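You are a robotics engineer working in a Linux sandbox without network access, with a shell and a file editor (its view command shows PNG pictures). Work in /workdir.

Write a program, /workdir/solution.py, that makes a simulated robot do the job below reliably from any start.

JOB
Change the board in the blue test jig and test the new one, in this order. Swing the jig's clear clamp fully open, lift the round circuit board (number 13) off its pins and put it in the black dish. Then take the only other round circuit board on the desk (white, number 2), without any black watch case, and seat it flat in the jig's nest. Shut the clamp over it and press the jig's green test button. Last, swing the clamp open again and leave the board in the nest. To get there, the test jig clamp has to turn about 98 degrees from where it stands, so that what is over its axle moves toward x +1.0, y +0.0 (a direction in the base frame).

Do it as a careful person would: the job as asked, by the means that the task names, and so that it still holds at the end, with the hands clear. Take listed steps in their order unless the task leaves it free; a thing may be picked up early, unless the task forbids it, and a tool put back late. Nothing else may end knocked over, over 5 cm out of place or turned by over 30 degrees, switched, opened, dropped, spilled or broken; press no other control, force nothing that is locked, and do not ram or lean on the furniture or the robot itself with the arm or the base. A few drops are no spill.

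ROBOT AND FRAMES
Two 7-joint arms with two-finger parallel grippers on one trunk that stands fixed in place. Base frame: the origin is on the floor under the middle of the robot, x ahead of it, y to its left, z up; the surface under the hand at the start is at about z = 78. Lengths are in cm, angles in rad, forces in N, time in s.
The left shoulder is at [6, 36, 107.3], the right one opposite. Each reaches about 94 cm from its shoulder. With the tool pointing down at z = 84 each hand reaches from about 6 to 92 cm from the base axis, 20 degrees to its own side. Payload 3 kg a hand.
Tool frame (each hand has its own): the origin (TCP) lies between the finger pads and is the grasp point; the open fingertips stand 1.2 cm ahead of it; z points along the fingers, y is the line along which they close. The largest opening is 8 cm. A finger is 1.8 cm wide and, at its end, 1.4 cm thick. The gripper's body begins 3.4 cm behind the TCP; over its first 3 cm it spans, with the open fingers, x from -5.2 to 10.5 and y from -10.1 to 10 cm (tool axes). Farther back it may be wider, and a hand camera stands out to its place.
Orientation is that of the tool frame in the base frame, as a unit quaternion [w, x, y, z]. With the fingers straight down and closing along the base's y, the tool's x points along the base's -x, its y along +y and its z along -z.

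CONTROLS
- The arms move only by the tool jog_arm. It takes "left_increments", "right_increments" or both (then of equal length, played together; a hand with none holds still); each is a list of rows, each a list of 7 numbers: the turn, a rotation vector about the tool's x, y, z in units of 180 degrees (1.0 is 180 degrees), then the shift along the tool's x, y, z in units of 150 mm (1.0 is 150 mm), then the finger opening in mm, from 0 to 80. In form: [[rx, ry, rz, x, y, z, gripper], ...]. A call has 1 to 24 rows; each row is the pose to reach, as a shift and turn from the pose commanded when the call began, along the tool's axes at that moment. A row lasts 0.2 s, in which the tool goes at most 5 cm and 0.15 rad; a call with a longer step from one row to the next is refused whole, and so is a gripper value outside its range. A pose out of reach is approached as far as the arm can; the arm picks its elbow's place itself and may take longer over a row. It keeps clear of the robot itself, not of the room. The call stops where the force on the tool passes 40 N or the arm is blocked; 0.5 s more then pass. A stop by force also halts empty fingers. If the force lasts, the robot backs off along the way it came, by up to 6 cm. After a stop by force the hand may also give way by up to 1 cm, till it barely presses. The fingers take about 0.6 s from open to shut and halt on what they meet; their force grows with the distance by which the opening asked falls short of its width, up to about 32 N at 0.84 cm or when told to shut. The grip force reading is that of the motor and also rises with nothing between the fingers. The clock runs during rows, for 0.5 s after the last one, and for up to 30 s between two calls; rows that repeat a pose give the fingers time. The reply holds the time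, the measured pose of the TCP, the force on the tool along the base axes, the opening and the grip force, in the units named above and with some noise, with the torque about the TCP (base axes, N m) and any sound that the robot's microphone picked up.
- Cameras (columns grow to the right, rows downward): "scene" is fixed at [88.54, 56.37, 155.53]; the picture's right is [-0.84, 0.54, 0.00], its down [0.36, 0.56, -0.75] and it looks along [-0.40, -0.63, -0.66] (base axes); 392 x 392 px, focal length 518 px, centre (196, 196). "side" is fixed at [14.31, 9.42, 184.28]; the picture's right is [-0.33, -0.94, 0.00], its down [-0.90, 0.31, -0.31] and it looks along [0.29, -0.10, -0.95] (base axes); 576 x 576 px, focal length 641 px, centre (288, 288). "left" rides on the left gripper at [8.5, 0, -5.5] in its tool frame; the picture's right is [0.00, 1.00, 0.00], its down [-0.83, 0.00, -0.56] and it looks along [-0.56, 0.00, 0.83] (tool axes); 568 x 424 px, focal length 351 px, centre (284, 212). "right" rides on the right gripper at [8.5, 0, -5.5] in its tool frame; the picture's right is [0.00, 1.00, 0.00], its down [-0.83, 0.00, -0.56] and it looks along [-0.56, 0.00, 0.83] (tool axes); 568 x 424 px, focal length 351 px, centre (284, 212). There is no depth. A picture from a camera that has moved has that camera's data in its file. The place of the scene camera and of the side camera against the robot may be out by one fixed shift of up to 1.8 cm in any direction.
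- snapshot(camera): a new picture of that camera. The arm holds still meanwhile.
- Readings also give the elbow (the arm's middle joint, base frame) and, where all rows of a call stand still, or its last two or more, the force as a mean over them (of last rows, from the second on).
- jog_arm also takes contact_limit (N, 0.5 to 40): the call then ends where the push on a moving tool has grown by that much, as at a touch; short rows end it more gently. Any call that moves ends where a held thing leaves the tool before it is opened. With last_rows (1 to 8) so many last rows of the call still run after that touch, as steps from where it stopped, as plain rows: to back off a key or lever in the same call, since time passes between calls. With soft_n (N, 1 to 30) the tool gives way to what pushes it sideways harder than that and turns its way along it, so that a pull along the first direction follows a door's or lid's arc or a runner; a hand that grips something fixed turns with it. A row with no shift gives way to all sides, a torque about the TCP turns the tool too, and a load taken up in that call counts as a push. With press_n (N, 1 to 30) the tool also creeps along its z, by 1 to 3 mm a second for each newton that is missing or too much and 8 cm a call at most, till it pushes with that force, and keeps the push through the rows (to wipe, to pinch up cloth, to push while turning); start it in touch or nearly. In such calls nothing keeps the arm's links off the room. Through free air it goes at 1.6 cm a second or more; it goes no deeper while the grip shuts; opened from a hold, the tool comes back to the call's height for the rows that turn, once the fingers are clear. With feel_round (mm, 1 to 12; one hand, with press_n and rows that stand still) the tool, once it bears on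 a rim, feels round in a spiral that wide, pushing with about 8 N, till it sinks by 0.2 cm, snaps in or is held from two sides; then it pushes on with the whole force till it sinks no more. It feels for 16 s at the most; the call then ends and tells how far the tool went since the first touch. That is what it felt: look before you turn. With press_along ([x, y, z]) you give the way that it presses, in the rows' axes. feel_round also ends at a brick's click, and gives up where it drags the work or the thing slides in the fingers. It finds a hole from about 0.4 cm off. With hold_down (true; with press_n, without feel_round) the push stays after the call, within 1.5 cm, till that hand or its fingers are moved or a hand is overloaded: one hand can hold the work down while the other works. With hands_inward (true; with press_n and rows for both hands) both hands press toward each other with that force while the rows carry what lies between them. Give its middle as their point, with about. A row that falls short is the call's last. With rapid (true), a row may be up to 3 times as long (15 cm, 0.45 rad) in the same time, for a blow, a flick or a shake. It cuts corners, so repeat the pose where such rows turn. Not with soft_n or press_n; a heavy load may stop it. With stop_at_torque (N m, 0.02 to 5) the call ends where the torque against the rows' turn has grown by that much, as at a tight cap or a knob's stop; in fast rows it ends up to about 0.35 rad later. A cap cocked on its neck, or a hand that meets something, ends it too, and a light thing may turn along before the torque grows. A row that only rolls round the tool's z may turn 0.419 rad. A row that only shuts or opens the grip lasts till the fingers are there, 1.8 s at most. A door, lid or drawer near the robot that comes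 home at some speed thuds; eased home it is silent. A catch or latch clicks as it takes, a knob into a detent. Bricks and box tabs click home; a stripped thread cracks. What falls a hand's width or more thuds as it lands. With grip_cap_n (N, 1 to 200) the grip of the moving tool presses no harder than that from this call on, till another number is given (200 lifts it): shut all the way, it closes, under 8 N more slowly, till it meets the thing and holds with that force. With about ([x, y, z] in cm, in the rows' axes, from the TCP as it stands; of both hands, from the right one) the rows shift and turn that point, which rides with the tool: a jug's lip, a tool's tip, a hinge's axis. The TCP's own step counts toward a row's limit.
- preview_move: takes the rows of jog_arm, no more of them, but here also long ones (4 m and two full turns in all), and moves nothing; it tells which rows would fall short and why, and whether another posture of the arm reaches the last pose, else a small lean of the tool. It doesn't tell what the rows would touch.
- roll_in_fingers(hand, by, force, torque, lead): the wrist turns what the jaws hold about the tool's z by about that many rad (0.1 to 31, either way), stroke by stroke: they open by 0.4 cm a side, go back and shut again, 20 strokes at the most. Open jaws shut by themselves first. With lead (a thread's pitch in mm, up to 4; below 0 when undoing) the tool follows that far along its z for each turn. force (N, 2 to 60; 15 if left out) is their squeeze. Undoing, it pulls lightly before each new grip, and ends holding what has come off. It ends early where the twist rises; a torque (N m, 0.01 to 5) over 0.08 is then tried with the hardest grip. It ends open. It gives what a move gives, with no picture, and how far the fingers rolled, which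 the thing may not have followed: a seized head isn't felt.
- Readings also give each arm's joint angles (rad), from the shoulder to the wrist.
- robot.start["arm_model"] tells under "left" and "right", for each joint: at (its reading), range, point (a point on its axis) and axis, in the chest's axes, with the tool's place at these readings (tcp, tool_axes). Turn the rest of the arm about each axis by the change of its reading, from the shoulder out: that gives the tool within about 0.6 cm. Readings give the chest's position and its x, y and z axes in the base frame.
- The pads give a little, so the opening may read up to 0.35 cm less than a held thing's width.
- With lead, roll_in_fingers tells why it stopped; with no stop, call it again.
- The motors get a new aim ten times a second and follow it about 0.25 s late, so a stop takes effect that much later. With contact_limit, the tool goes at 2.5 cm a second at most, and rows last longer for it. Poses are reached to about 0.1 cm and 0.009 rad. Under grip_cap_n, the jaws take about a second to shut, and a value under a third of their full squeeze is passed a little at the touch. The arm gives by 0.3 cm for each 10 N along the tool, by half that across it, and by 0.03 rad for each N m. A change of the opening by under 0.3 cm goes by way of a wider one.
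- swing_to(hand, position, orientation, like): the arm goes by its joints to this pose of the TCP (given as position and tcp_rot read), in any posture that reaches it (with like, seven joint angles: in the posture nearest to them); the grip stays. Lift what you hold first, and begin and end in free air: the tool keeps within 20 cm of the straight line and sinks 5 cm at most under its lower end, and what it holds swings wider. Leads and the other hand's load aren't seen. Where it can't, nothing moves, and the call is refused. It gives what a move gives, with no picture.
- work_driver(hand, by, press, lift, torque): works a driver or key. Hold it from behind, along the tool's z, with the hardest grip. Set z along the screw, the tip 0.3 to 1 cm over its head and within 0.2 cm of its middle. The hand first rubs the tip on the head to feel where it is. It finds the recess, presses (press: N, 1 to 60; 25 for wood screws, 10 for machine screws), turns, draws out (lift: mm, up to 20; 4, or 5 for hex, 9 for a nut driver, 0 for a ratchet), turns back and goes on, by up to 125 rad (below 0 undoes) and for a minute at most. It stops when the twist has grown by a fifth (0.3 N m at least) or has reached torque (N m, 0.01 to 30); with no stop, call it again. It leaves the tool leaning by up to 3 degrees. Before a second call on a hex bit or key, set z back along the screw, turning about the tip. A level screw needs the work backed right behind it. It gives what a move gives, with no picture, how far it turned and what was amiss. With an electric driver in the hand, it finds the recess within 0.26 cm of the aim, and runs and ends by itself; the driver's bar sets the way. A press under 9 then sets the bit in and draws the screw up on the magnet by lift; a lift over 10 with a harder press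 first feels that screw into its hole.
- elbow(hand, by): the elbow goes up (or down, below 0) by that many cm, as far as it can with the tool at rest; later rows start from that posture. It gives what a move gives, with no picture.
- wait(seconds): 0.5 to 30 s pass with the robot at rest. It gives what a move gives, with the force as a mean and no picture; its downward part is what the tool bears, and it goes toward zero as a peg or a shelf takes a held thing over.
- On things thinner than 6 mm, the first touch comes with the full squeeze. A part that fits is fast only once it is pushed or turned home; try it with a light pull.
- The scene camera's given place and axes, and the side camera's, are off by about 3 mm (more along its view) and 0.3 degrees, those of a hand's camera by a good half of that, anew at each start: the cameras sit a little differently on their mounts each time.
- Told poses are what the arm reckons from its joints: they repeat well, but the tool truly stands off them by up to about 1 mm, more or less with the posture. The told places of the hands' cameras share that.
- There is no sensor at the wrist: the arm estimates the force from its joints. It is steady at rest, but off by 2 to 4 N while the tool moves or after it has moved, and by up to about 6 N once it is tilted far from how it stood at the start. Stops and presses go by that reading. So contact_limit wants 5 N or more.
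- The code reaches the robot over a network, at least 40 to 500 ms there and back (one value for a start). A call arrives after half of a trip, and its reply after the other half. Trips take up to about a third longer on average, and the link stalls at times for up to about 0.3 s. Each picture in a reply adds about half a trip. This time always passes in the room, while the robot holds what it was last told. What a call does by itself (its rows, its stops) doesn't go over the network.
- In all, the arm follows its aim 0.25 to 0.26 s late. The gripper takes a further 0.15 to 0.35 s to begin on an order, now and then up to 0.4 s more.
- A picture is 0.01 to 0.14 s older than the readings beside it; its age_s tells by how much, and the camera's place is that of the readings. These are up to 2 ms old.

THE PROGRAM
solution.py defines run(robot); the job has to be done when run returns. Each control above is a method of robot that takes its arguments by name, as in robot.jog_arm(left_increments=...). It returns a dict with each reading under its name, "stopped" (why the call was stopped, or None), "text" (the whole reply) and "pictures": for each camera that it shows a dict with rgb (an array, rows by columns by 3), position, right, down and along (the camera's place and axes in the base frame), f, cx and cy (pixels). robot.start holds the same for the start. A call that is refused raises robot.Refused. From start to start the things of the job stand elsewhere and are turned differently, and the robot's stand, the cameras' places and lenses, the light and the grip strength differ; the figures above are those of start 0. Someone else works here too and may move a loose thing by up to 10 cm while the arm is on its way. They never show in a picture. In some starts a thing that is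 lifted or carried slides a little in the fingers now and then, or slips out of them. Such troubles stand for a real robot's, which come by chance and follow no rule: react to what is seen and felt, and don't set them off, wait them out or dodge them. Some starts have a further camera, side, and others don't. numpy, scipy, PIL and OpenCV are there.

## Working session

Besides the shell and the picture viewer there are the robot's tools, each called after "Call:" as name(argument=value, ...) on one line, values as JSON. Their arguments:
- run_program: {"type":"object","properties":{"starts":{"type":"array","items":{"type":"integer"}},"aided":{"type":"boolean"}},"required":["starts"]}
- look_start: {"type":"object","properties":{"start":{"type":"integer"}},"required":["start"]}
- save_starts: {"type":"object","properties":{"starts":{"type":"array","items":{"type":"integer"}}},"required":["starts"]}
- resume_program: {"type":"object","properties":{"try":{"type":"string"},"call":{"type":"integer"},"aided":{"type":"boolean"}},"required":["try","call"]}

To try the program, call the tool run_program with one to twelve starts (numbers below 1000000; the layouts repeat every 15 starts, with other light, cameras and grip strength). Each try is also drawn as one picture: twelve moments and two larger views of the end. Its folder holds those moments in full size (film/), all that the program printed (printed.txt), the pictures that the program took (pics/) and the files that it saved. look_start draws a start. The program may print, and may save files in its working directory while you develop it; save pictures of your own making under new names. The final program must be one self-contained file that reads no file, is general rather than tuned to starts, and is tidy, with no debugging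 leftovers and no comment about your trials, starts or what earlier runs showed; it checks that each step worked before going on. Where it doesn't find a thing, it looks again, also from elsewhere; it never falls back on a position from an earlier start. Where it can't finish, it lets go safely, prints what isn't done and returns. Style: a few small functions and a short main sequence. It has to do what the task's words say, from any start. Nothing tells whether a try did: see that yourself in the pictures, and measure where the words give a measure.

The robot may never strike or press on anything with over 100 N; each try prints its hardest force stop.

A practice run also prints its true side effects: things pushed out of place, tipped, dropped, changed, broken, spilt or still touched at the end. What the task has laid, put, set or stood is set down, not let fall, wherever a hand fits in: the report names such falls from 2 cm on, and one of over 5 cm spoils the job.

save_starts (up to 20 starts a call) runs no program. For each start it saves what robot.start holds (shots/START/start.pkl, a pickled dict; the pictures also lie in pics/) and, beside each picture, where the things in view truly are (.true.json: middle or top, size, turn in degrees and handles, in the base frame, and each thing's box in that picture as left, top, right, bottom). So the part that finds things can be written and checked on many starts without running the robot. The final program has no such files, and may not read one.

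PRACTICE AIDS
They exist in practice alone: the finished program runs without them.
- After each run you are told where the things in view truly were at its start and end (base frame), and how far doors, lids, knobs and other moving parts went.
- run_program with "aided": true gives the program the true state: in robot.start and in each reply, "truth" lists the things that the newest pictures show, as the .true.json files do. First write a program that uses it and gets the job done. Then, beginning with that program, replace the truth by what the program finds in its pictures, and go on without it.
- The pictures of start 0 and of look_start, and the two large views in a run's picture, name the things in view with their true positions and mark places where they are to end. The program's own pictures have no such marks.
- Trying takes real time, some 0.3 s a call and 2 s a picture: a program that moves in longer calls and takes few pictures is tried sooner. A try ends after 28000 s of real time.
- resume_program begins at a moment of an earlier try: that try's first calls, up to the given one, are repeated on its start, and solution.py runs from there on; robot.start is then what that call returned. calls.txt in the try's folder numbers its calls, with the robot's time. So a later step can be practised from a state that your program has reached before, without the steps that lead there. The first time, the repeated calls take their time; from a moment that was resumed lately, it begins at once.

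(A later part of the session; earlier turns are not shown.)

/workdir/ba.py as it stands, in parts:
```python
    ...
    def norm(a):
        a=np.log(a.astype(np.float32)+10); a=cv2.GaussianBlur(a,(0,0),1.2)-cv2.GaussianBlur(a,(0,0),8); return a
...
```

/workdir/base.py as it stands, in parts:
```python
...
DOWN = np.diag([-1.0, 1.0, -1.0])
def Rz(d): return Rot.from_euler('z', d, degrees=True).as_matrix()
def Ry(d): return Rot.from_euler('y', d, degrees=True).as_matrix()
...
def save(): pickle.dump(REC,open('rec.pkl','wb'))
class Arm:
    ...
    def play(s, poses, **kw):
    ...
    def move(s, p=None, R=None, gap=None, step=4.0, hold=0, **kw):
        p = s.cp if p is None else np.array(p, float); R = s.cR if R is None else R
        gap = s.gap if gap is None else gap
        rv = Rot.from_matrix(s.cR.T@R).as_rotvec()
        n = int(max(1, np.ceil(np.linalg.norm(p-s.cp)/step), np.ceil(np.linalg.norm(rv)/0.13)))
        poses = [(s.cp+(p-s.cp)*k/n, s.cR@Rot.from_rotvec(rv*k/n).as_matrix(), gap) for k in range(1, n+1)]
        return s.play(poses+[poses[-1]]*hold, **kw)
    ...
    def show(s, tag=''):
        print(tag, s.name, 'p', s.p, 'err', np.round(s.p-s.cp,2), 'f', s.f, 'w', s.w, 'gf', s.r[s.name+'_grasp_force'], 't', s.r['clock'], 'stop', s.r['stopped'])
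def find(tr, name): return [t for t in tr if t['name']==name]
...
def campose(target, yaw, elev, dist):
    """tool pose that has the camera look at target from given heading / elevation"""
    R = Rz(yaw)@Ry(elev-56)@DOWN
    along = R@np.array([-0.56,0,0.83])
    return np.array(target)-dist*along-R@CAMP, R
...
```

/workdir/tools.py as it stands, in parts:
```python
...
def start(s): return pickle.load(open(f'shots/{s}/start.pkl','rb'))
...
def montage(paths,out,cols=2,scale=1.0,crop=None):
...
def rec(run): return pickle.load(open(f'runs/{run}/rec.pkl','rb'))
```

```bash
cd /workdir; ls; cat base.py; cat tools.py; cat e1.py; cat fing.py
```

```text
ba.pkl
ba.py
base.py
e1.py
fing.py
kin.py
pics
runs
shots
solution.py
start0
tools.py
import numpy as np, cv2, pickle
from scipy.spatial.transform import Rotation as Rot

DOWN = np.diag([-1.0, 1.0, -1.0])
def Rz(d): return Rot.from_euler('z', d, degrees=True).as_matrix()
def Ry(d): return Rot.from_euler('y', d, degrees=True).as_matrix()
def Rx(d): return Rot.from_euler('x', d, degrees=True).as_matrix()
def qmat(q): return Rot.from_quat([q[1], q[2], q[3], q[0]]).as_matrix()
def mquat(R):
    q = Rot.from_matrix(R).as_quat(); return [float(q[3]), float(q[0]), float(q[1]), float(q[2])]

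REC=[]; TAG=['']
def save(): pickle.dump(REC,open('rec.pkl','wb'))
class Arm:
    def __init__(s, robot, name):
        s.robot, s.name = robot, name
        s.read(robot.start); s.gap = s.r[name+'_finger_gap']*10
        s.gap = float(np.clip(s.gap,0,80))
        s.sync()
    def read(s, r):
        s.r = r
        s.p = np.array(r[s.name+'_position']); s.R = qmat(r[s.name+'_tcp_rot'])
        s.f = np.array(r[s.name+'_contact_force']); s.w = r[s.name+'_finger_gap']
    def sync(s): s.cp, s.cR = s.p.copy(), s.R.copy()
    def play(s, poses, **kw):
        for i in range(0, len(poses), 24):
            part = poses[i:i+24]
            rows = [list(Rot.from_matrix(s.cR.T@R).as_rotvec()/np.pi) + list(s.cR.T@(p-s.cp)/15) + [g] for p, R, g in part]
            rows = [[float(v) for v in r] for r in rows]
            s.read(s.robot.jog_arm(**{s.name+'_increments': rows}, **kw))
            s.cp, s.cR, s.gap = part[-1]
            if s.r['stopped'] or np.linalg.norm(s.p-s.cp)>0.6 or 'soft_n' in kw or 'press_n' in kw: s.sync()
            if s.r['stopped']:
                print('STOP', s.r['stopped']); return False
        return True
    def move(s, p=None, R=None, gap=None, step=4.0, hold=0, **kw):
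        p = s.cp if p is None else np.array(p, float); R = s.cR if R is None else R
        gap = s.gap if gap is None else gap
        rv = Rot.from_matrix(s.cR.T@R).as_rotvec()
        n = int(max(1, np.ceil(np.linalg.norm(p-s.cp)/step), np.ceil(np.linalg.norm(rv)/0.13)))
        poses = [(s.cp+(p-s.cp)*k/n, s.cR@Rot.from_rotvec(rv*k/n).as_matrix(), gap) for k in range(1, n+1)]
        return s.play(poses+[poses[-1]]*hold, **kw)
    def snap(s, cam=None):
        cam = cam or s.name
        r = s.robot.snapshot(camera=cam); s.last=r
        s.n=getattr(s,'n',0)+1
        REC.append(dict(pic=r['pictures'][cam],cam=cam,p=s.p.copy(),R=s.R.copy(),w=s.w,q=s.r[s.name+'_joint angles'],truth=r.get('truth'),tag=TAG[0]))
        return r['pictures'][cam]
    def show(s, tag=''):
        print(tag, s.name, 'p', s.p, 'err', np.round(s.p-s.cp,2), 'f', s.f, 'w', s.w, 'gf', s.r[s.name+'_grasp_force'], 't', s.r['clock'], 'stop', s.r['stopped'])
def find(tr, name): return [t for t in tr if t['name']==name]
CAMP=np.array([8.5,0,-5.5])
def campose(target, yaw, elev, dist):
    """tool pose that has the camera look at target from given heading / elevation"""
    R = Rz(yaw)@Ry(elev-56)@DOWN
    along = R@np.array([-0.56,0,0.83])
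    return np.array(target)-dist*along-R@CAMP, R
def dump(tr, seen):
    for t in tr:
        k=(t['name'],tuple(t.get('centre',t.get('top'))))
        if k not in seen:
            seen.add(k); print({a:b for a,b in t.items() if a!='box'})
KNOWN=None
def extra(r):
    return [l for l in r['text'].split('\n') if not l.startswith(('clock','left_','right_','chest','left joints','right joints'))]
def tip_pose(P,yaw,lean):
    """pose with the lowest edge of the fingertips at P's height, pads' end centred over P"""
    R=Rz(yaw)@Ry(-lean)@DOWN
    a=np.radians(lean)
    return np.array(P,float)-R[:,2]*1.2+[0,0,0.9*abs(np.sin(a))],R
def boards(A): return [(t['centre'],t['yaw'],t['tilt'],t['foot_top_z']) for t in find(A.r['truth'],'circuit board')]
import json,pickle,numpy as np,cv2
def truth(s):
    return json.load(open(f'shots/{s}/pics/000_scene.true.json'))['things']
def alltruth(s):
    import glob
    out={}
    for f in glob.glob(f'shots/{s}/pics/*.true.json'):
        for t in json.load(open(f))['things']:
            c=t.get('centre',t.get('top'))
            out[(t['name'],tuple(c))]=t
    return list(out.values())
def start(s): return pickle.load(open(f'shots/{s}/start.pkl','rb'))
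def loadpic(path):
    p=json.load(open(path.replace('.png','.json')))
    for k in ('position','right','down','along'): p[k]=np.array(p[k])
    p['rgb']=cv2.imread(path)[...,::-1].copy()
    return p
def montage(paths,out,cols=2,scale=1.0,crop=None):
    ims=[]
    for p in paths:
        im=cv2.imread(p) if isinstance(p,str) else p[...,::-1].copy()
        if crop: im=im[crop[1]:crop[3],crop[0]:crop[2]]
        im=cv2.resize(im,None,fx=scale,fy=scale,interpolation=cv2.INTER_CUBIC if scale>1 else cv2.INTER_AREA)
        if isinstance(p,str): cv2.putText(im,'/'.join(p.split('/')[-3::2]),(3,12),0,0.4,(0,255,255),1)
        ims.append(im)
    h=max(i.shape[0] for i in ims); w=max(i.shape[1] for i in ims)
    ims=[np.pad(i,((0,h-i.shape[0]),(0,w-i.shape[1]),(0,0))) for i in ims]
    while len(ims)%cols: ims.append(np.zeros_like(ims[0]))
    cv2.imwrite(out,np.vstack([np.hstack(ims[i:i+cols]) for i in range(0,len(ims),cols)]))
def proj(p,X):
    d=np.asarray(X,float)-p['position']; z=d@p['along']
    return np.stack([p['cx']+p['f']*(d@p['right'])/z, p['cy']+p['f']*(d@p['down'])/z],-1)
def ortho(p,o,a,b,n=600,s=0.04):
    u,v=np.meshgrid((np.arange(n)-n/2)*s,(np.arange(n)-n/2)*s)
    X=np.array(o,float)+u[...,None]*np.array(a,float)+v[...,None]*np.array(b,float)
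    uv=(proj(p,X)-0.5).astype(np.float32)
    return cv2.remap(p['rgb'],uv[...,0],uv[...,1],cv2.INTER_CUBIC)
def grid(im,s,step=1.0,col=(0,255,255)):
    im=im.copy(); n=im.shape[0]; o=im.copy()
    k=int(n/2*s/step)
    for i in range(-k,k+1):
        c=int(round(n/2+i*step/s)); cc=(255,0,0) if i==0 else col
        cv2.line(o,(c,0),(c,n),cc,1); cv2.line(o,(0,c),(n,c),cc,1)
    return cv2.addWeighted(im,0.75,o,0.25,0)
def gamma(im,g=0.6): return (255*(im/255.)**g).astype(np.uint8)
def rec(run): return pickle.load(open(f'runs/{run}/rec.pkl','rb'))
def run(robot):
    L, Rr = Arm(robot,'left'), Arm(robot,'right')
    T=robot.start['truth']
    J=np.array(find(T,'test jig nest')[0]['top'])
    B=np.array([t['centre'] for t in find(T,'circuit board') if t['centre'][2]<81][0])
    def look(A,T,yaw,el,d,tag,gap=80):
        p,R=campose(T,yaw,el,d); A.move(p,R,gap=gap,hold=3); TAG[0]=tag; A.snap()
    Rr.move([55,-30,108],DOWN)
    P=J+[3.6,0,1.6]; K=np.array([-6,0,1.7])
    def pose(a):
        R=Ry(-15+0.25*a)@DOWN
        return P+Ry(a)@K-R[:,2]*0.55, R
    look(L,J+[-3,-3,0],0,75,22,'closed')
    p,R=pose(0)
    L.move(p+[0,0,5],R,gap=35,hold=1)
    L.move(p,R,step=1,hold=1)
    L.move(gap=0,hold=2,grip_cap_n=8)
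    L.play([pose(a)+(0,) for a in np.arange(4.2,101,4.2)])
    L.move(gap=35,hold=2)
    L.move(L.cp+[0,0,6])
    C=J+[-3,-2,0]
    for yaw,el,d in [(0,75,22),(-45,70,22),(-90,65,22),(-45,45,22),(0,42,22),(45,50,22),(30,70,22),(0,60,30)]:
        look(L,C,yaw,el,d,'cal')
    look(L,C,0,60,22,'gap',40); look(L,C,0,60,22,'gap',15); look(L,C,0,60,22,'gap',80)
    L.move([50,45,110],DOWN)
    for yaw,el,d in [(0,75,22),(-45,70,22),(-90,60,22),(-45,45,22),(0,42,22),(45,50,22),(30,75,22),(0,60,30)]:
        look(Rr,B+[-3,3,0],yaw,el,d,'cal')
    look(Rr,B,0,60,22,'gap',40); look(Rr,B,0,60,22,'gap',15)
    look(Rr,B,0,80,17,'board'); look(Rr,B,-50,60,17,'board')
    Rr.move(Rr.cp+[0,0,8])
    look(Rr,J,10,40,20,'nest')
    save()
from ba import *
from scipy.ndimage import map_coordinates, gaussian_filter
BA=pickle.load(open('ba.pkl','rb'))
def line_pts(g,a,b):
    a,b=np.array(a,float),np.array(b,float); out=[]
    t=(b-a)/np.linalg.norm(b-a); n=np.array([t[1],-t[0]])
    for s0,s1 in ((0,.5),(.5,1)):
        P=a+np.linspace(s0,s1,15)[:,None]*(b-a); o=np.arange(-2.5,2.51,0.1)
        Q=P[:,None]+o[None,:,None]*n
        pr=map_coordinates(g,[Q[...,1]-.5,Q[...,0]-.5],order=3,prefilter=False).mean(0)
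        d=np.abs(np.gradient(pr)); out.append((P.mean(0)+o[d.argmax()]*n,n))
    return out
def mod(m,w,s):
    xb,yb,zc,yc,kb,kc=m
    B=np.array([[0.88,s*(w/2+yb-kb),0.9],[0.88,s*(w/2+yb+kb),-0.4]]); B[:,0]=xb
    C=np.array([[0.65,s*(w/2+yc-kc),zc],[-0.65,s*(w/2+yc+kc),zc]])
    return B,C
def pr(X,e):
    d=(X-CAMP)@NOM-e[:3]; d=Rot.from_rotvec(-e[3:]/20).apply(d); return 351.4*d[:,:2]/d[:,2:]+[284,212]
m=np.array([0.88,0.9,-0.6,0.8,0,0])
data=[]
for run in ('009_start0','009_start1','009_start3','009_start9'):
    for cam in ('left','right'):
        e=BA[run,cam,'cam',True]
        for r in rec(run):
            if r['cam']!=cam or 1.6<r['w']<3: continue
            g=gaussian_filter(r['pic']['rgb'].astype(float).mean(2),0.5)
            # coarse shift per finger
            for s in (-1,1):
                L=[pr(X,e) for X in mod(m,r['w'],s)]
                best=None
                P=np.vstack([a+np.linspace(0,1,12)[:,None]*(b-a) for a,b in L]); 
                N=np.vstack([np.tile([(b-a)[1],-(b-a)[0]]/np.linalg.norm(b-a),(12,1)) for a,b in L])*s
                du,dv=np.meshgrid(np.arange(-12,12.1,.5),np.arange(-12,12.1,.5)); D=np.stack([du.ravel(),dv.ravel()],1)[:,None]
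                f=lambda Q: map_coordinates(g,[Q[...,1]-.5,Q[...,0]-.5],order=1)
                sc=np.sqrt(np.clip(f(P+D+N)-f(P+D-N),0,None)).mean(1); d=D[sc.argmax(),0]
                if r['w']>7.9:
                  for k,(a,b) in enumerate(L):
                    for q,n in line_pts(g,a+d,b+d): data.append((run,cam,id(r),r['w'],s,k,q))
def resid(rows,m,e):
    o=[]
    for _,_,_,w,s,k,q in rows:
        a,b=pr(mod(m,w,s)[k],e); t=(b-a)/np.linalg.norm(b-a); o.append((q-a)@[t[1],-t[0]])
    return np.array(o)
keys=[(run,cam) for run in ('009_start0','009_start1','009_start3','009_start9') for cam in ('left','right')]
R={k:[d for d in data if d[:2]==k][::1] for k in keys}
def f(x):
    mm=np.r_[0.88,x[0],x[1],x[2],x[3],x[4]]
    return np.concatenate([np.r_[resid(R[k][:40],mm,BA[k+('cam',True)]+x[5+6*i:11+6*i]),x[5+6*i:11+6*i]*20] for i,k in enumerate(keys)])
r=least_squares(f,np.r_[m[1:],np.zeros(48)],loss='soft_l1',f_scale=0.3); print(r.x[:5],np.median(abs(r.fun))); print(r.x[5:].reshape(-1,6))
mm=np.r_[0.88,r.x[:5]]
for k in keys:
    es=[]
    for i in range(0,len(R[k]),8):
        rr=least_squares(lambda e:np.r_[resid(R[k][i:i+8],mm,e),e[3:]*5],np.zeros(6)); es.append(rr.x)
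    es=np.array(es); print(k,es.mean(0),es.std(0), 'BA',BA[k+('cam',True)], 'tcp err',)
```

```bash
cd /workdir; ls runs; ls shots/0 shots/0/pics; python3 -c "
import json
d=json.load(open('shots/0/pics/000_scene.true.json'))
print(json.dumps(d)[:5000])"
```

```text
002_start0
003_start0
004_start0
005_start0
006_start0
007_start0
008_start0
009_start0
009_start1
009_start3
009_start9
shots/0:
pics
start.pkl

shots/0/pics:
000_left.json
000_left.png
000_left.true.json
000_right.json
000_right.png
000_right.true.json
000_scene.json
000_scene.png
000_scene.true.json
000_side.json
000_side.png
000_side.true.json
{"time_s": 0.0, "things": [{"name": "test jig clamp", "centre": [66.7, 11.5, 83.7], "handles": [[64.3, 11.5, 85.3]], "moves": "turns", "axis": [0.0, 1.0, 0.0], "pivot": [70.3, 11.5, 83.6], "now": 0.0, "shut_open": [0.0, 100.0], "box": [136, 313, 191, 359]}, {"name": "circuit board", "centre": [66.7, 11.5, 82.5], "size": [3.5, 3.5, 0.8], "yaw": -90.0, "tilt": 0, "foot_top_z": [82.1, 82.9], "box": [155, 329, 176, 349]}, {"name": "parts dish", "centre": [30.3, -4.6, 79.2], "size": [8.9, 8.7, 2.4], "yaw": 9.0, "tilt": 0, "foot_top_z": [78.0, 80.4], "box": [253, 197, 294, 226]}, {"name": "circuit board", "centre": [74.6, -20.7, 79.5], "size": [3.5, 3.5, 0.8], "yaw": -90.0, "tilt": 0, "foot_top_z": [79.1, 79.9], "box": [43, 244, 61, 257]}, {"name": "test jig nest", "top": [66.7, 11.5, 82.0], "size": [4.1, 4.1], "yaw": -90.0}, {"name": "test jig test button", "centre": [58.4, 8.5, 82.1], "handles": [[58.4, 8.5, 82.4]], "moves": "slides", "axis": [0.0, 0.0, -1.0], "now": -0.0, "shut_open": [0.0, 0.2], "box": [193, 301, 202, 309]}, {"name": "charger power switch", "centre": [53.7, 39.9, 81.7], "handles": [[53.7, 39.9, 81.8]], "moves": "slides", "axis": [0.0, -1.0, 0.0], "now":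 0.0, "shut_open": [0.0, 1.2]}, {"name": "charger", "centre": [56.5, 31.5, 79.7], "size": [25.0, 12.5, 3.4], "yaw": -90.0, "tilt": 0, "foot_top_z": [78.0, 81.4], "box": [210, 332, 324, 392]}, {"name": "wristwatch", "centre": [67.1, -20.2, 80.2], "size": [5.8, 2.8, 4.3], "yaw": -90.0, "tilt": 2, "foot_top_z": [77.9, 82.4], "box": [75, 223, 96, 247]}, {"name": "test jig flash button", "centre": [58.4, 12.9, 82.1], "handles": [[58.4, 12.9, 82.4]], "moves": "slides", "axis": [0.0, 0.0, -1.0], "now": -0.0, "shut_open": [0.0, 0.2], "box": [207, 318, 216, 327]}, {"name": "first part of the stud strap", "centre": [68.2, -16.7, 79.6], "moves": "turns", "axis": [0.19, 0.05, 0.98], "pivot": [67.5, -17.4, 79.7], "now": -0.3, "shut_open": [-40.0, 40.0], "box": [85, 242, 93, 257]}, {"name": "first part of the holed strap", "centre": [69.4, -22.8, 79.6], "moves": "turns", "axis": [0.19, 0.05, 0.98], "pivot": [68.3, -23.1, 79.8], "now": 0.3, "shut_open": [-40.0, 40.0], "box": [65, 227, 78, 240]}, {"name": "twin-tip probe", "centre": [68.0, 34.9, 78.6], "size": [12.3, 1.8, 1.2], "yaw": -90.0, "tilt": 0, "foot_top_z": [78.0, 79.2]}, {"name": "second part of the stud strap", "centre": [70.2, -15.5, 79.1], "moves": "turns", "axis": [0.19, 0.05, 0.98], "pivot": [69.1, -15.9, 79.4], "now": -0.1, "shut_open": [-40.0, 40.0], "box": [76, 251, 88, 264]}, {"name": "second part of the holed strap", "centre": [71.4, -21.8, 79.2], "moves": "turns", "axis": [0.19, 0.05, 0.98], "pivot": [70.6, -22.7, 79.4], "now": 0.4, "shut_open": [-40.0, 40.0], "box": [60, 234, 70, 248]}, {"name": "third part of the holed strap", "centre": [72.6, -19.7, 79.0], "moves": "turns", "axis": [0.19, 0.05, 0.98], "pivot": [72.4, -21.0, 79.0], "now": 0.1, "shut_open": [-40.0, 40.0], "box": [60, 244, 67, 256]}]}
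```

```bash
cd /workdir; python3 -c "
from tools import *
montage([f'shots/{s}/pics/000_scene.png' for s in range(0,15,2)]+['shots/1/pics/000_scene.png'],'pics/m.png',3,1.2)
R=rec('009_start0')
print([(i,r['cam'],r['tag']) for i,r in enumerate(R)])
montage([R[i]['pic']['rgb'] for i in (0,1,12,22,23,24)],'pics/m2.png',2,1.2)
"
```

```text
[(0, 'left', 'closed'), (1, 'left', 'cal'), (2, 'left', 'cal'), (3, 'left', 'cal'), (4, 'left', 'cal'), (5, 'left', 'cal'), (6, 'left', 'cal'), (7, 'left', 'cal'), (8, 'left', 'cal'), (9, 'left', 'gap'), (10, 'left', 'gap'), (11, 'left', 'gap'), (12, 'right', 'cal'), (13, 'right', 'cal'), (14, 'right', 'cal'), (15, 'right', 'cal'), (16, 'right', 'cal'), (17, 'right', 'cal'), (18, 'right', 'cal'), (19, 'right', 'cal'), (20, 'right', 'gap'), (21, 'right', 'gap'), (22, 'right', 'board'), (23, 'right', 'board'), (24, 'right', 'nest')]
```

View /workdir/pics/m.png

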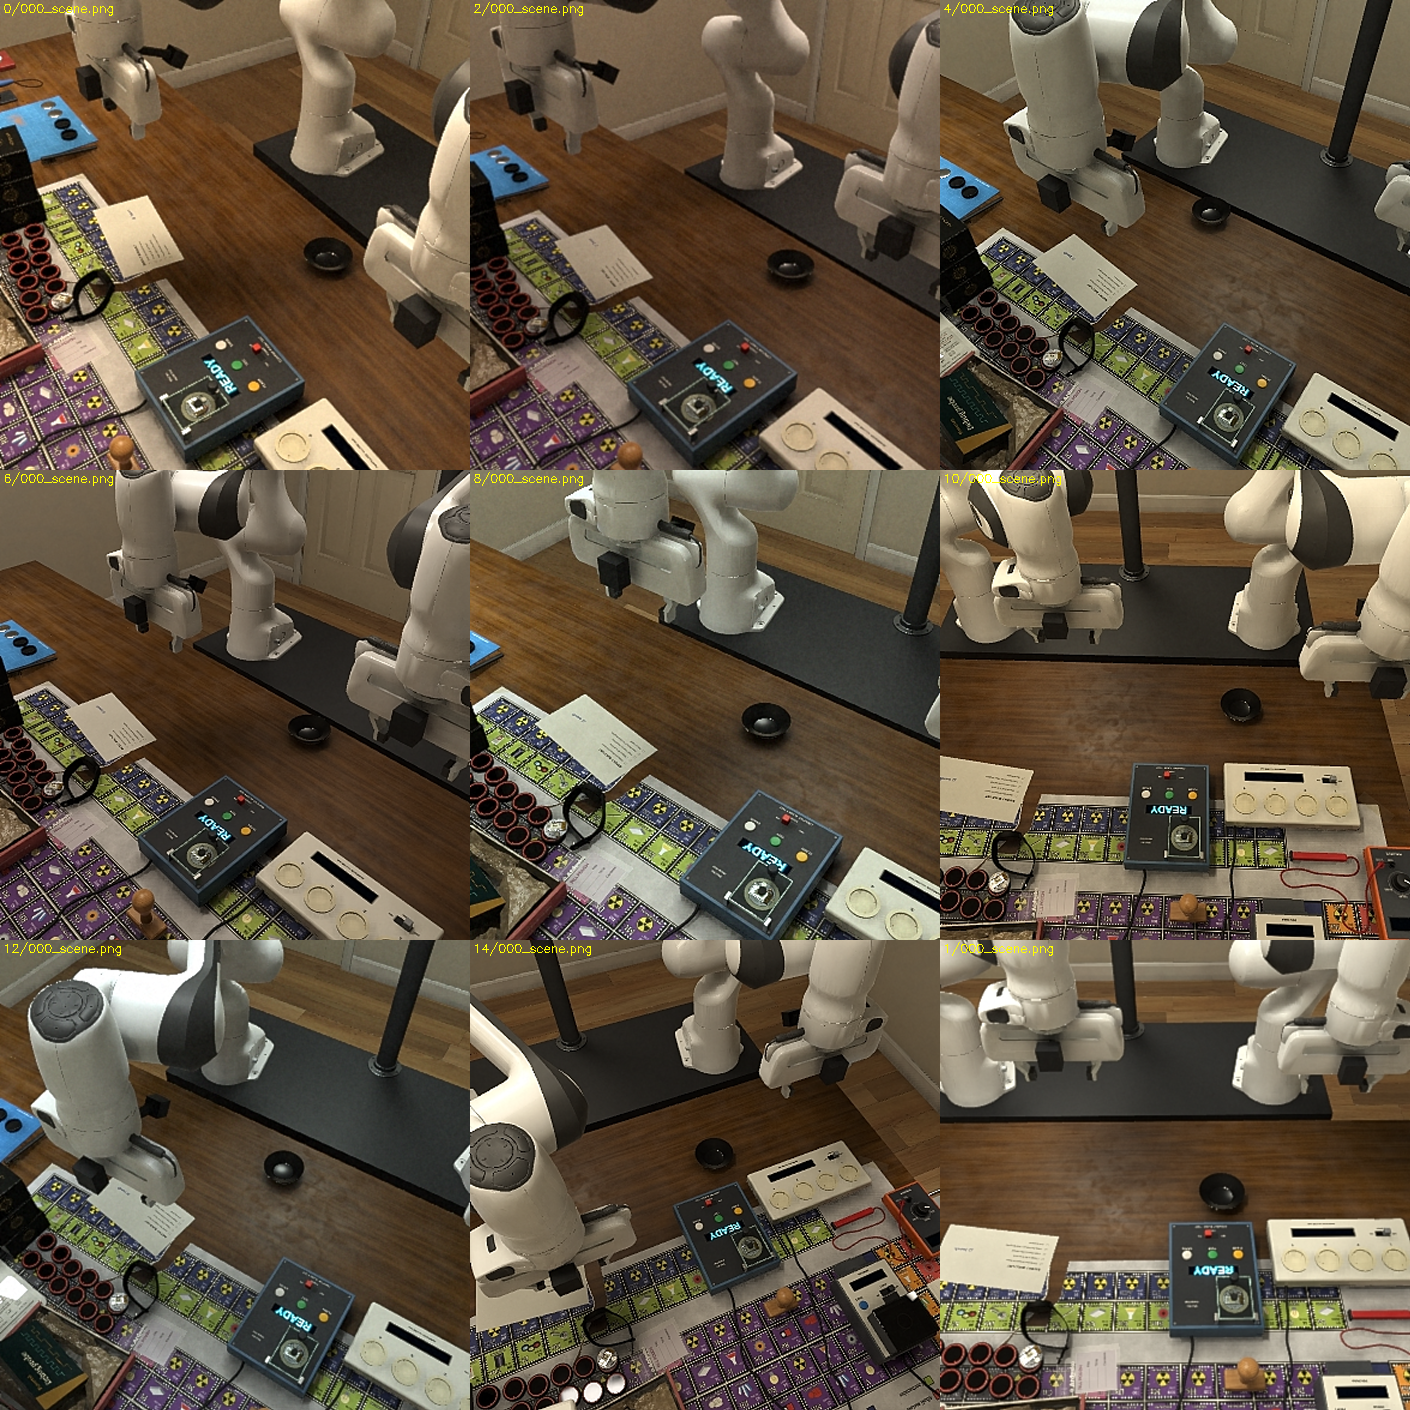

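View /workdir/pics/m2.png

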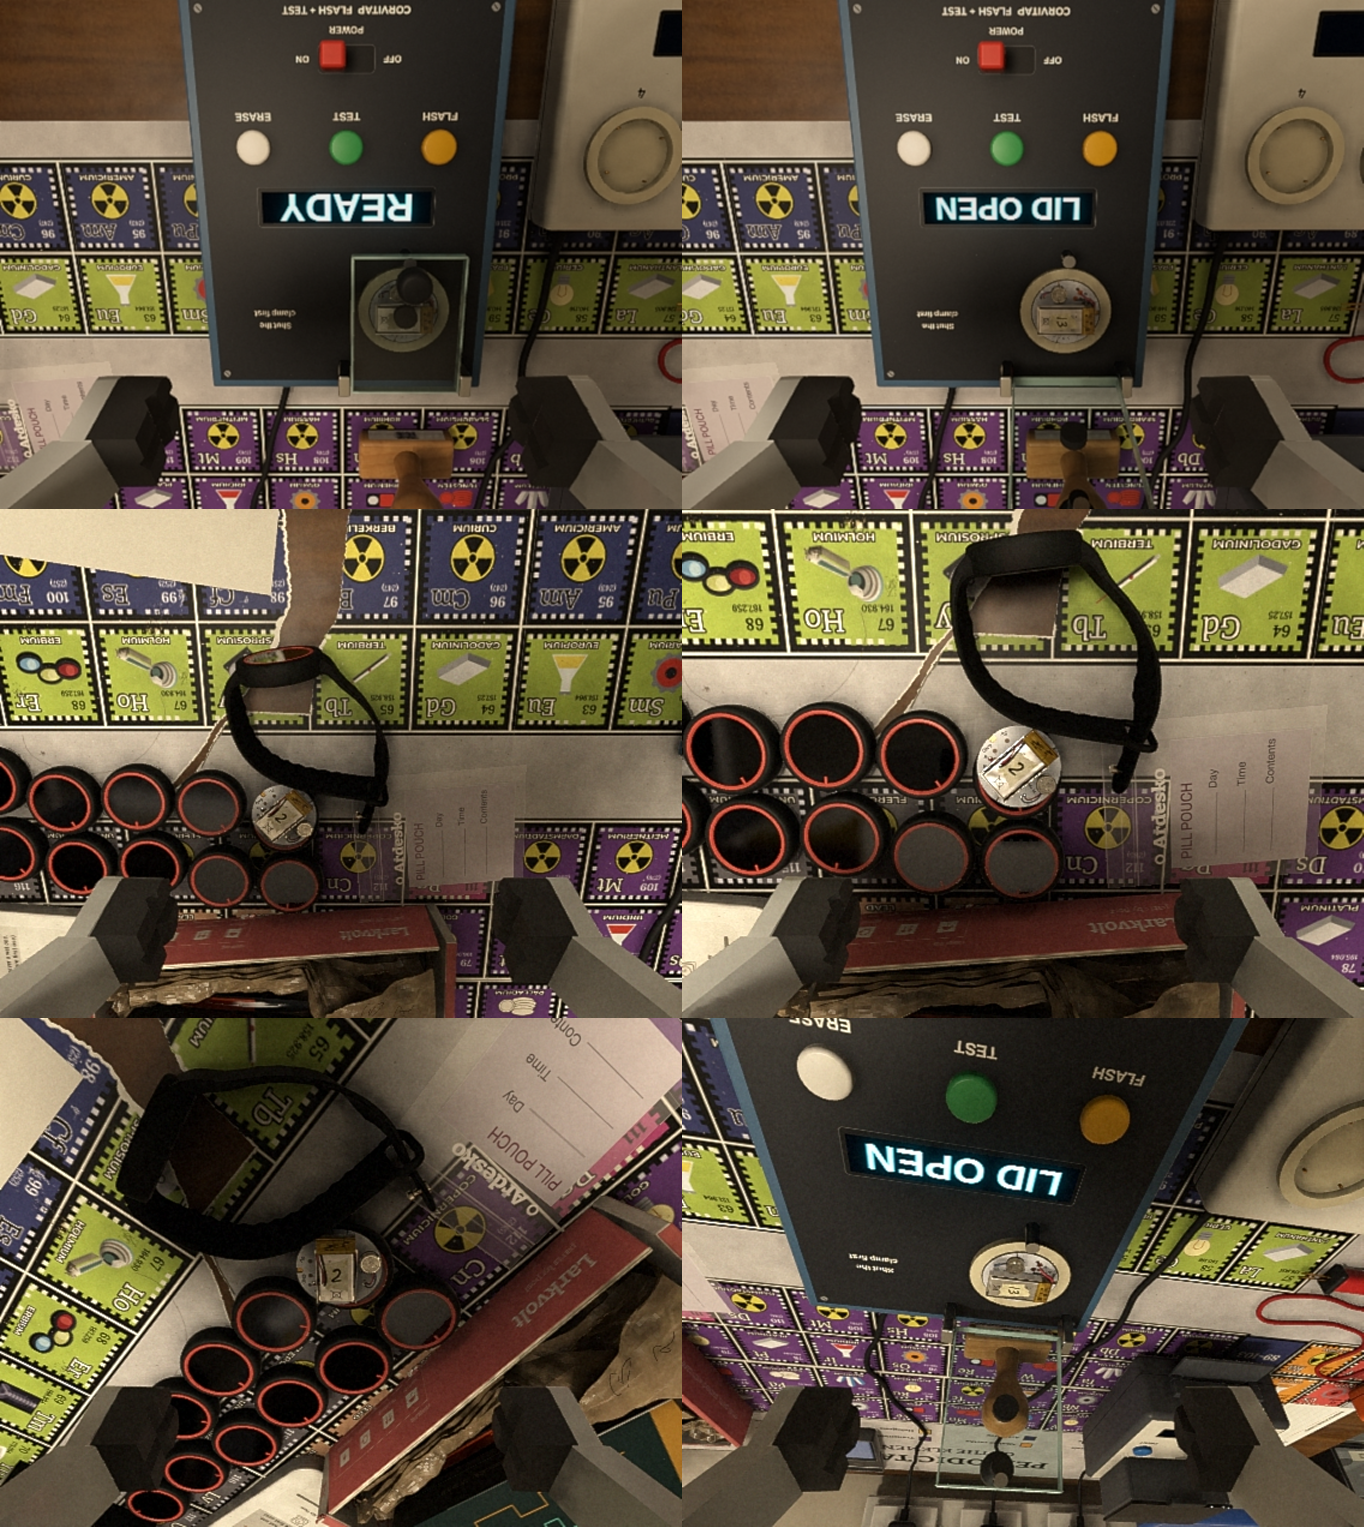

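```bash
cd /workdir; cat > e1.py <<'EOF'
def run(robot):
    L, Rr = Arm(robot,'left'), Arm(robot,'right')
    T=robot.start['truth']
    J=np.array(find(T,'test jig nest')[0]['top'])
    B=np.array([t['centre'] for t in find(T,'circuit board') if t['centre'][2]<81][0])
    D=np.array(find(T,'parts dish')[0]['centre'])
    def look(A,T,yaw,el,d,tag,gap=80):
        p,R=campose(T,yaw,el,d); A.move(p,R,gap=gap,hold=3); TAG[0]=tag; A.snap()
    def snap(A,tag):
        TAG[0]=tag; A.snap(); print(tag,[(t['centre'],t['yaw'],t['tilt']) for t in find(A.last['truth'],'circuit board')],A.w,A.f,A.r['clock'])
    def exact(A,p,R,gap=None):
        A.move(p,R,gap=gap,hold=2)
        for _ in range(2):
            e=p-A.p
            if np.linalg.norm(e)<0.025: break
            A.move(A.cp+e,hold=2)
    Rr.move([55,-30,108],DOWN)
    P=J+[3.6,0,1.6]; K=np.array([-6,0,1.7])
    def pose(a):
        R=Ry(-15+0.25*a)@DOWN
        return P+Ry(a)@K-R[:,2]*0.55, R
    def swing(a0,a1):
        p,R=pose(a0)
        L.move(p+[0,0,5],R,gap=35,hold=1)
        L.move(p,R,step=1,hold=1)
        L.move(gap=0,hold=2,grip_cap_n=8); L.show('knob')
        L.play([pose(a)+(0,) for a in np.linspace(a0,a1,25)[1:]]); L.show('swung')
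        L.move(gap=35,hold=4)
        L.move(L.cp+[0,0,6])
    look(L,J+[-3,-2,0],0,75,20,'closed')
    swing(0,100.8)
    look(L,J+[-2,-1,0],0,75,18,'open')
    def tips(P,yaw,lean=18):
        R=Rz(yaw)@Ry(-lean)@DOWN
        return np.array(P)-R@[0.9,0,1.2],R
    p,R=tips([J[0]-0.3,J[1],82.55],0)
    L.move(p+[0,0,4],R,gap=50,hold=2); snap(L,'oldhover')
    exact(L,p+[0,0,1],R,gap=40); L.move(L.cp-[0,0,1],step=0.5,hold=2); snap(L,'oldpre')
    L.move(gap=0,hold=3,grip_cap_n=15); snap(L,'oldgrip')
    L.move(L.cp+[0,0,1],step=0.5); L.move(L.cp+[0,0,5],hold=1); snap(L,'oldheld')
    p,R=tips([D[0]-0.5,D[1],78.75],0)
    L.move(p+[6,0,14],R,hold=1); snap(L,'dish1')
    L.move(p+[0,0,6],R,hold=1); snap(L,'dish2')
    L.move(p+[0,0,0.8],R,hold=1)
    L.move(p-[0,0,0.5],R,step=0.15,contact_limit=6); L.show('dish touch'); print('tip z',(L.p+L.R@[0.9,0,1.2]))
    L.move(gap=40,hold=4); snap(L,'dishrel')
    L.move(L.cp+[0,0,8]); look(L,D,0,75,20,'indish')
    L.move([50,45,110],DOWN)
    look(Rr,B,-50,75,17,'board')
    u=np.array([np.cos(np.radians(130)),np.sin(np.radians(130)),0]); v=np.array([np.cos(np.radians(40)),np.sin(np.radians(40)),0])
    G=B+0.3*u-0.14*v; G[2]=79.5
    p,R=tips(G,-50)
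    Rr.move(p+[0,0,4],R,gap=50,hold=2); snap(Rr,'newhover')
    exact(Rr,p+[0,0,1],R,gap=22); snap(Rr,'newpre1')
    Rr.move(Rr.cp-[0,0,1],step=0.15,hold=2,contact_limit=5); Rr.show('down'); snap(Rr,'newpre'); print('tip z',(Rr.p+Rr.R@[0.9,0,1.2]))
    Rr.move(gap=0,hold=3,grip_cap_n=15); snap(Rr,'newgrip')
    off=Rr.R.T@(np.array([t['centre'] for t in find(Rr.last['truth'],'circuit board')][0])-Rr.p)
    Rr.move(Rr.cp+[0,0,1],step=0.5); Rr.move(Rr.cp+[0,0,7],hold=1); snap(Rr,'newheld')
    R=Ry(-18)@DOWN
    p=J+[0,0,0.5]-R@off
    Rr.move(Rr.cp+[0,0,6]); Rr.move(p+[-4,0,12],R,hold=2); snap(Rr,'nest12')
    Rr.move(p+[0,0,6],R,hold=2); snap(Rr,'nest6')
    Rr.move(p+[0,0,3],R,hold=2); snap(Rr,'nest3')
    exact(Rr,p+[0,0,0.6],R); snap(Rr,'nest0.6')
    Rr.move(Rr.cp-[0,0,0.6],step=0.15,hold=2,contact_limit=5); Rr.show('down'); snap(Rr,'nest0')
    Rr.move(gap=24,hold=4); snap(Rr,'released')
    Rr.move(Rr.cp+[0,0,1],step=0.5); Rr.move(Rr.cp+[0,0,5],gap=80,hold=1); snap(Rr,'after')
    Rr.move([55,-30,108],DOWN)
    look(L,J+[-2,-1,0],0,75,18,'seated')
    swing(100,-0.5)
    look(L,J+[-2,-1,0],0,75,18,'shut')
    save()
EOF
cat base.py e1.py > solution.py
```

```text
(no output)
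```

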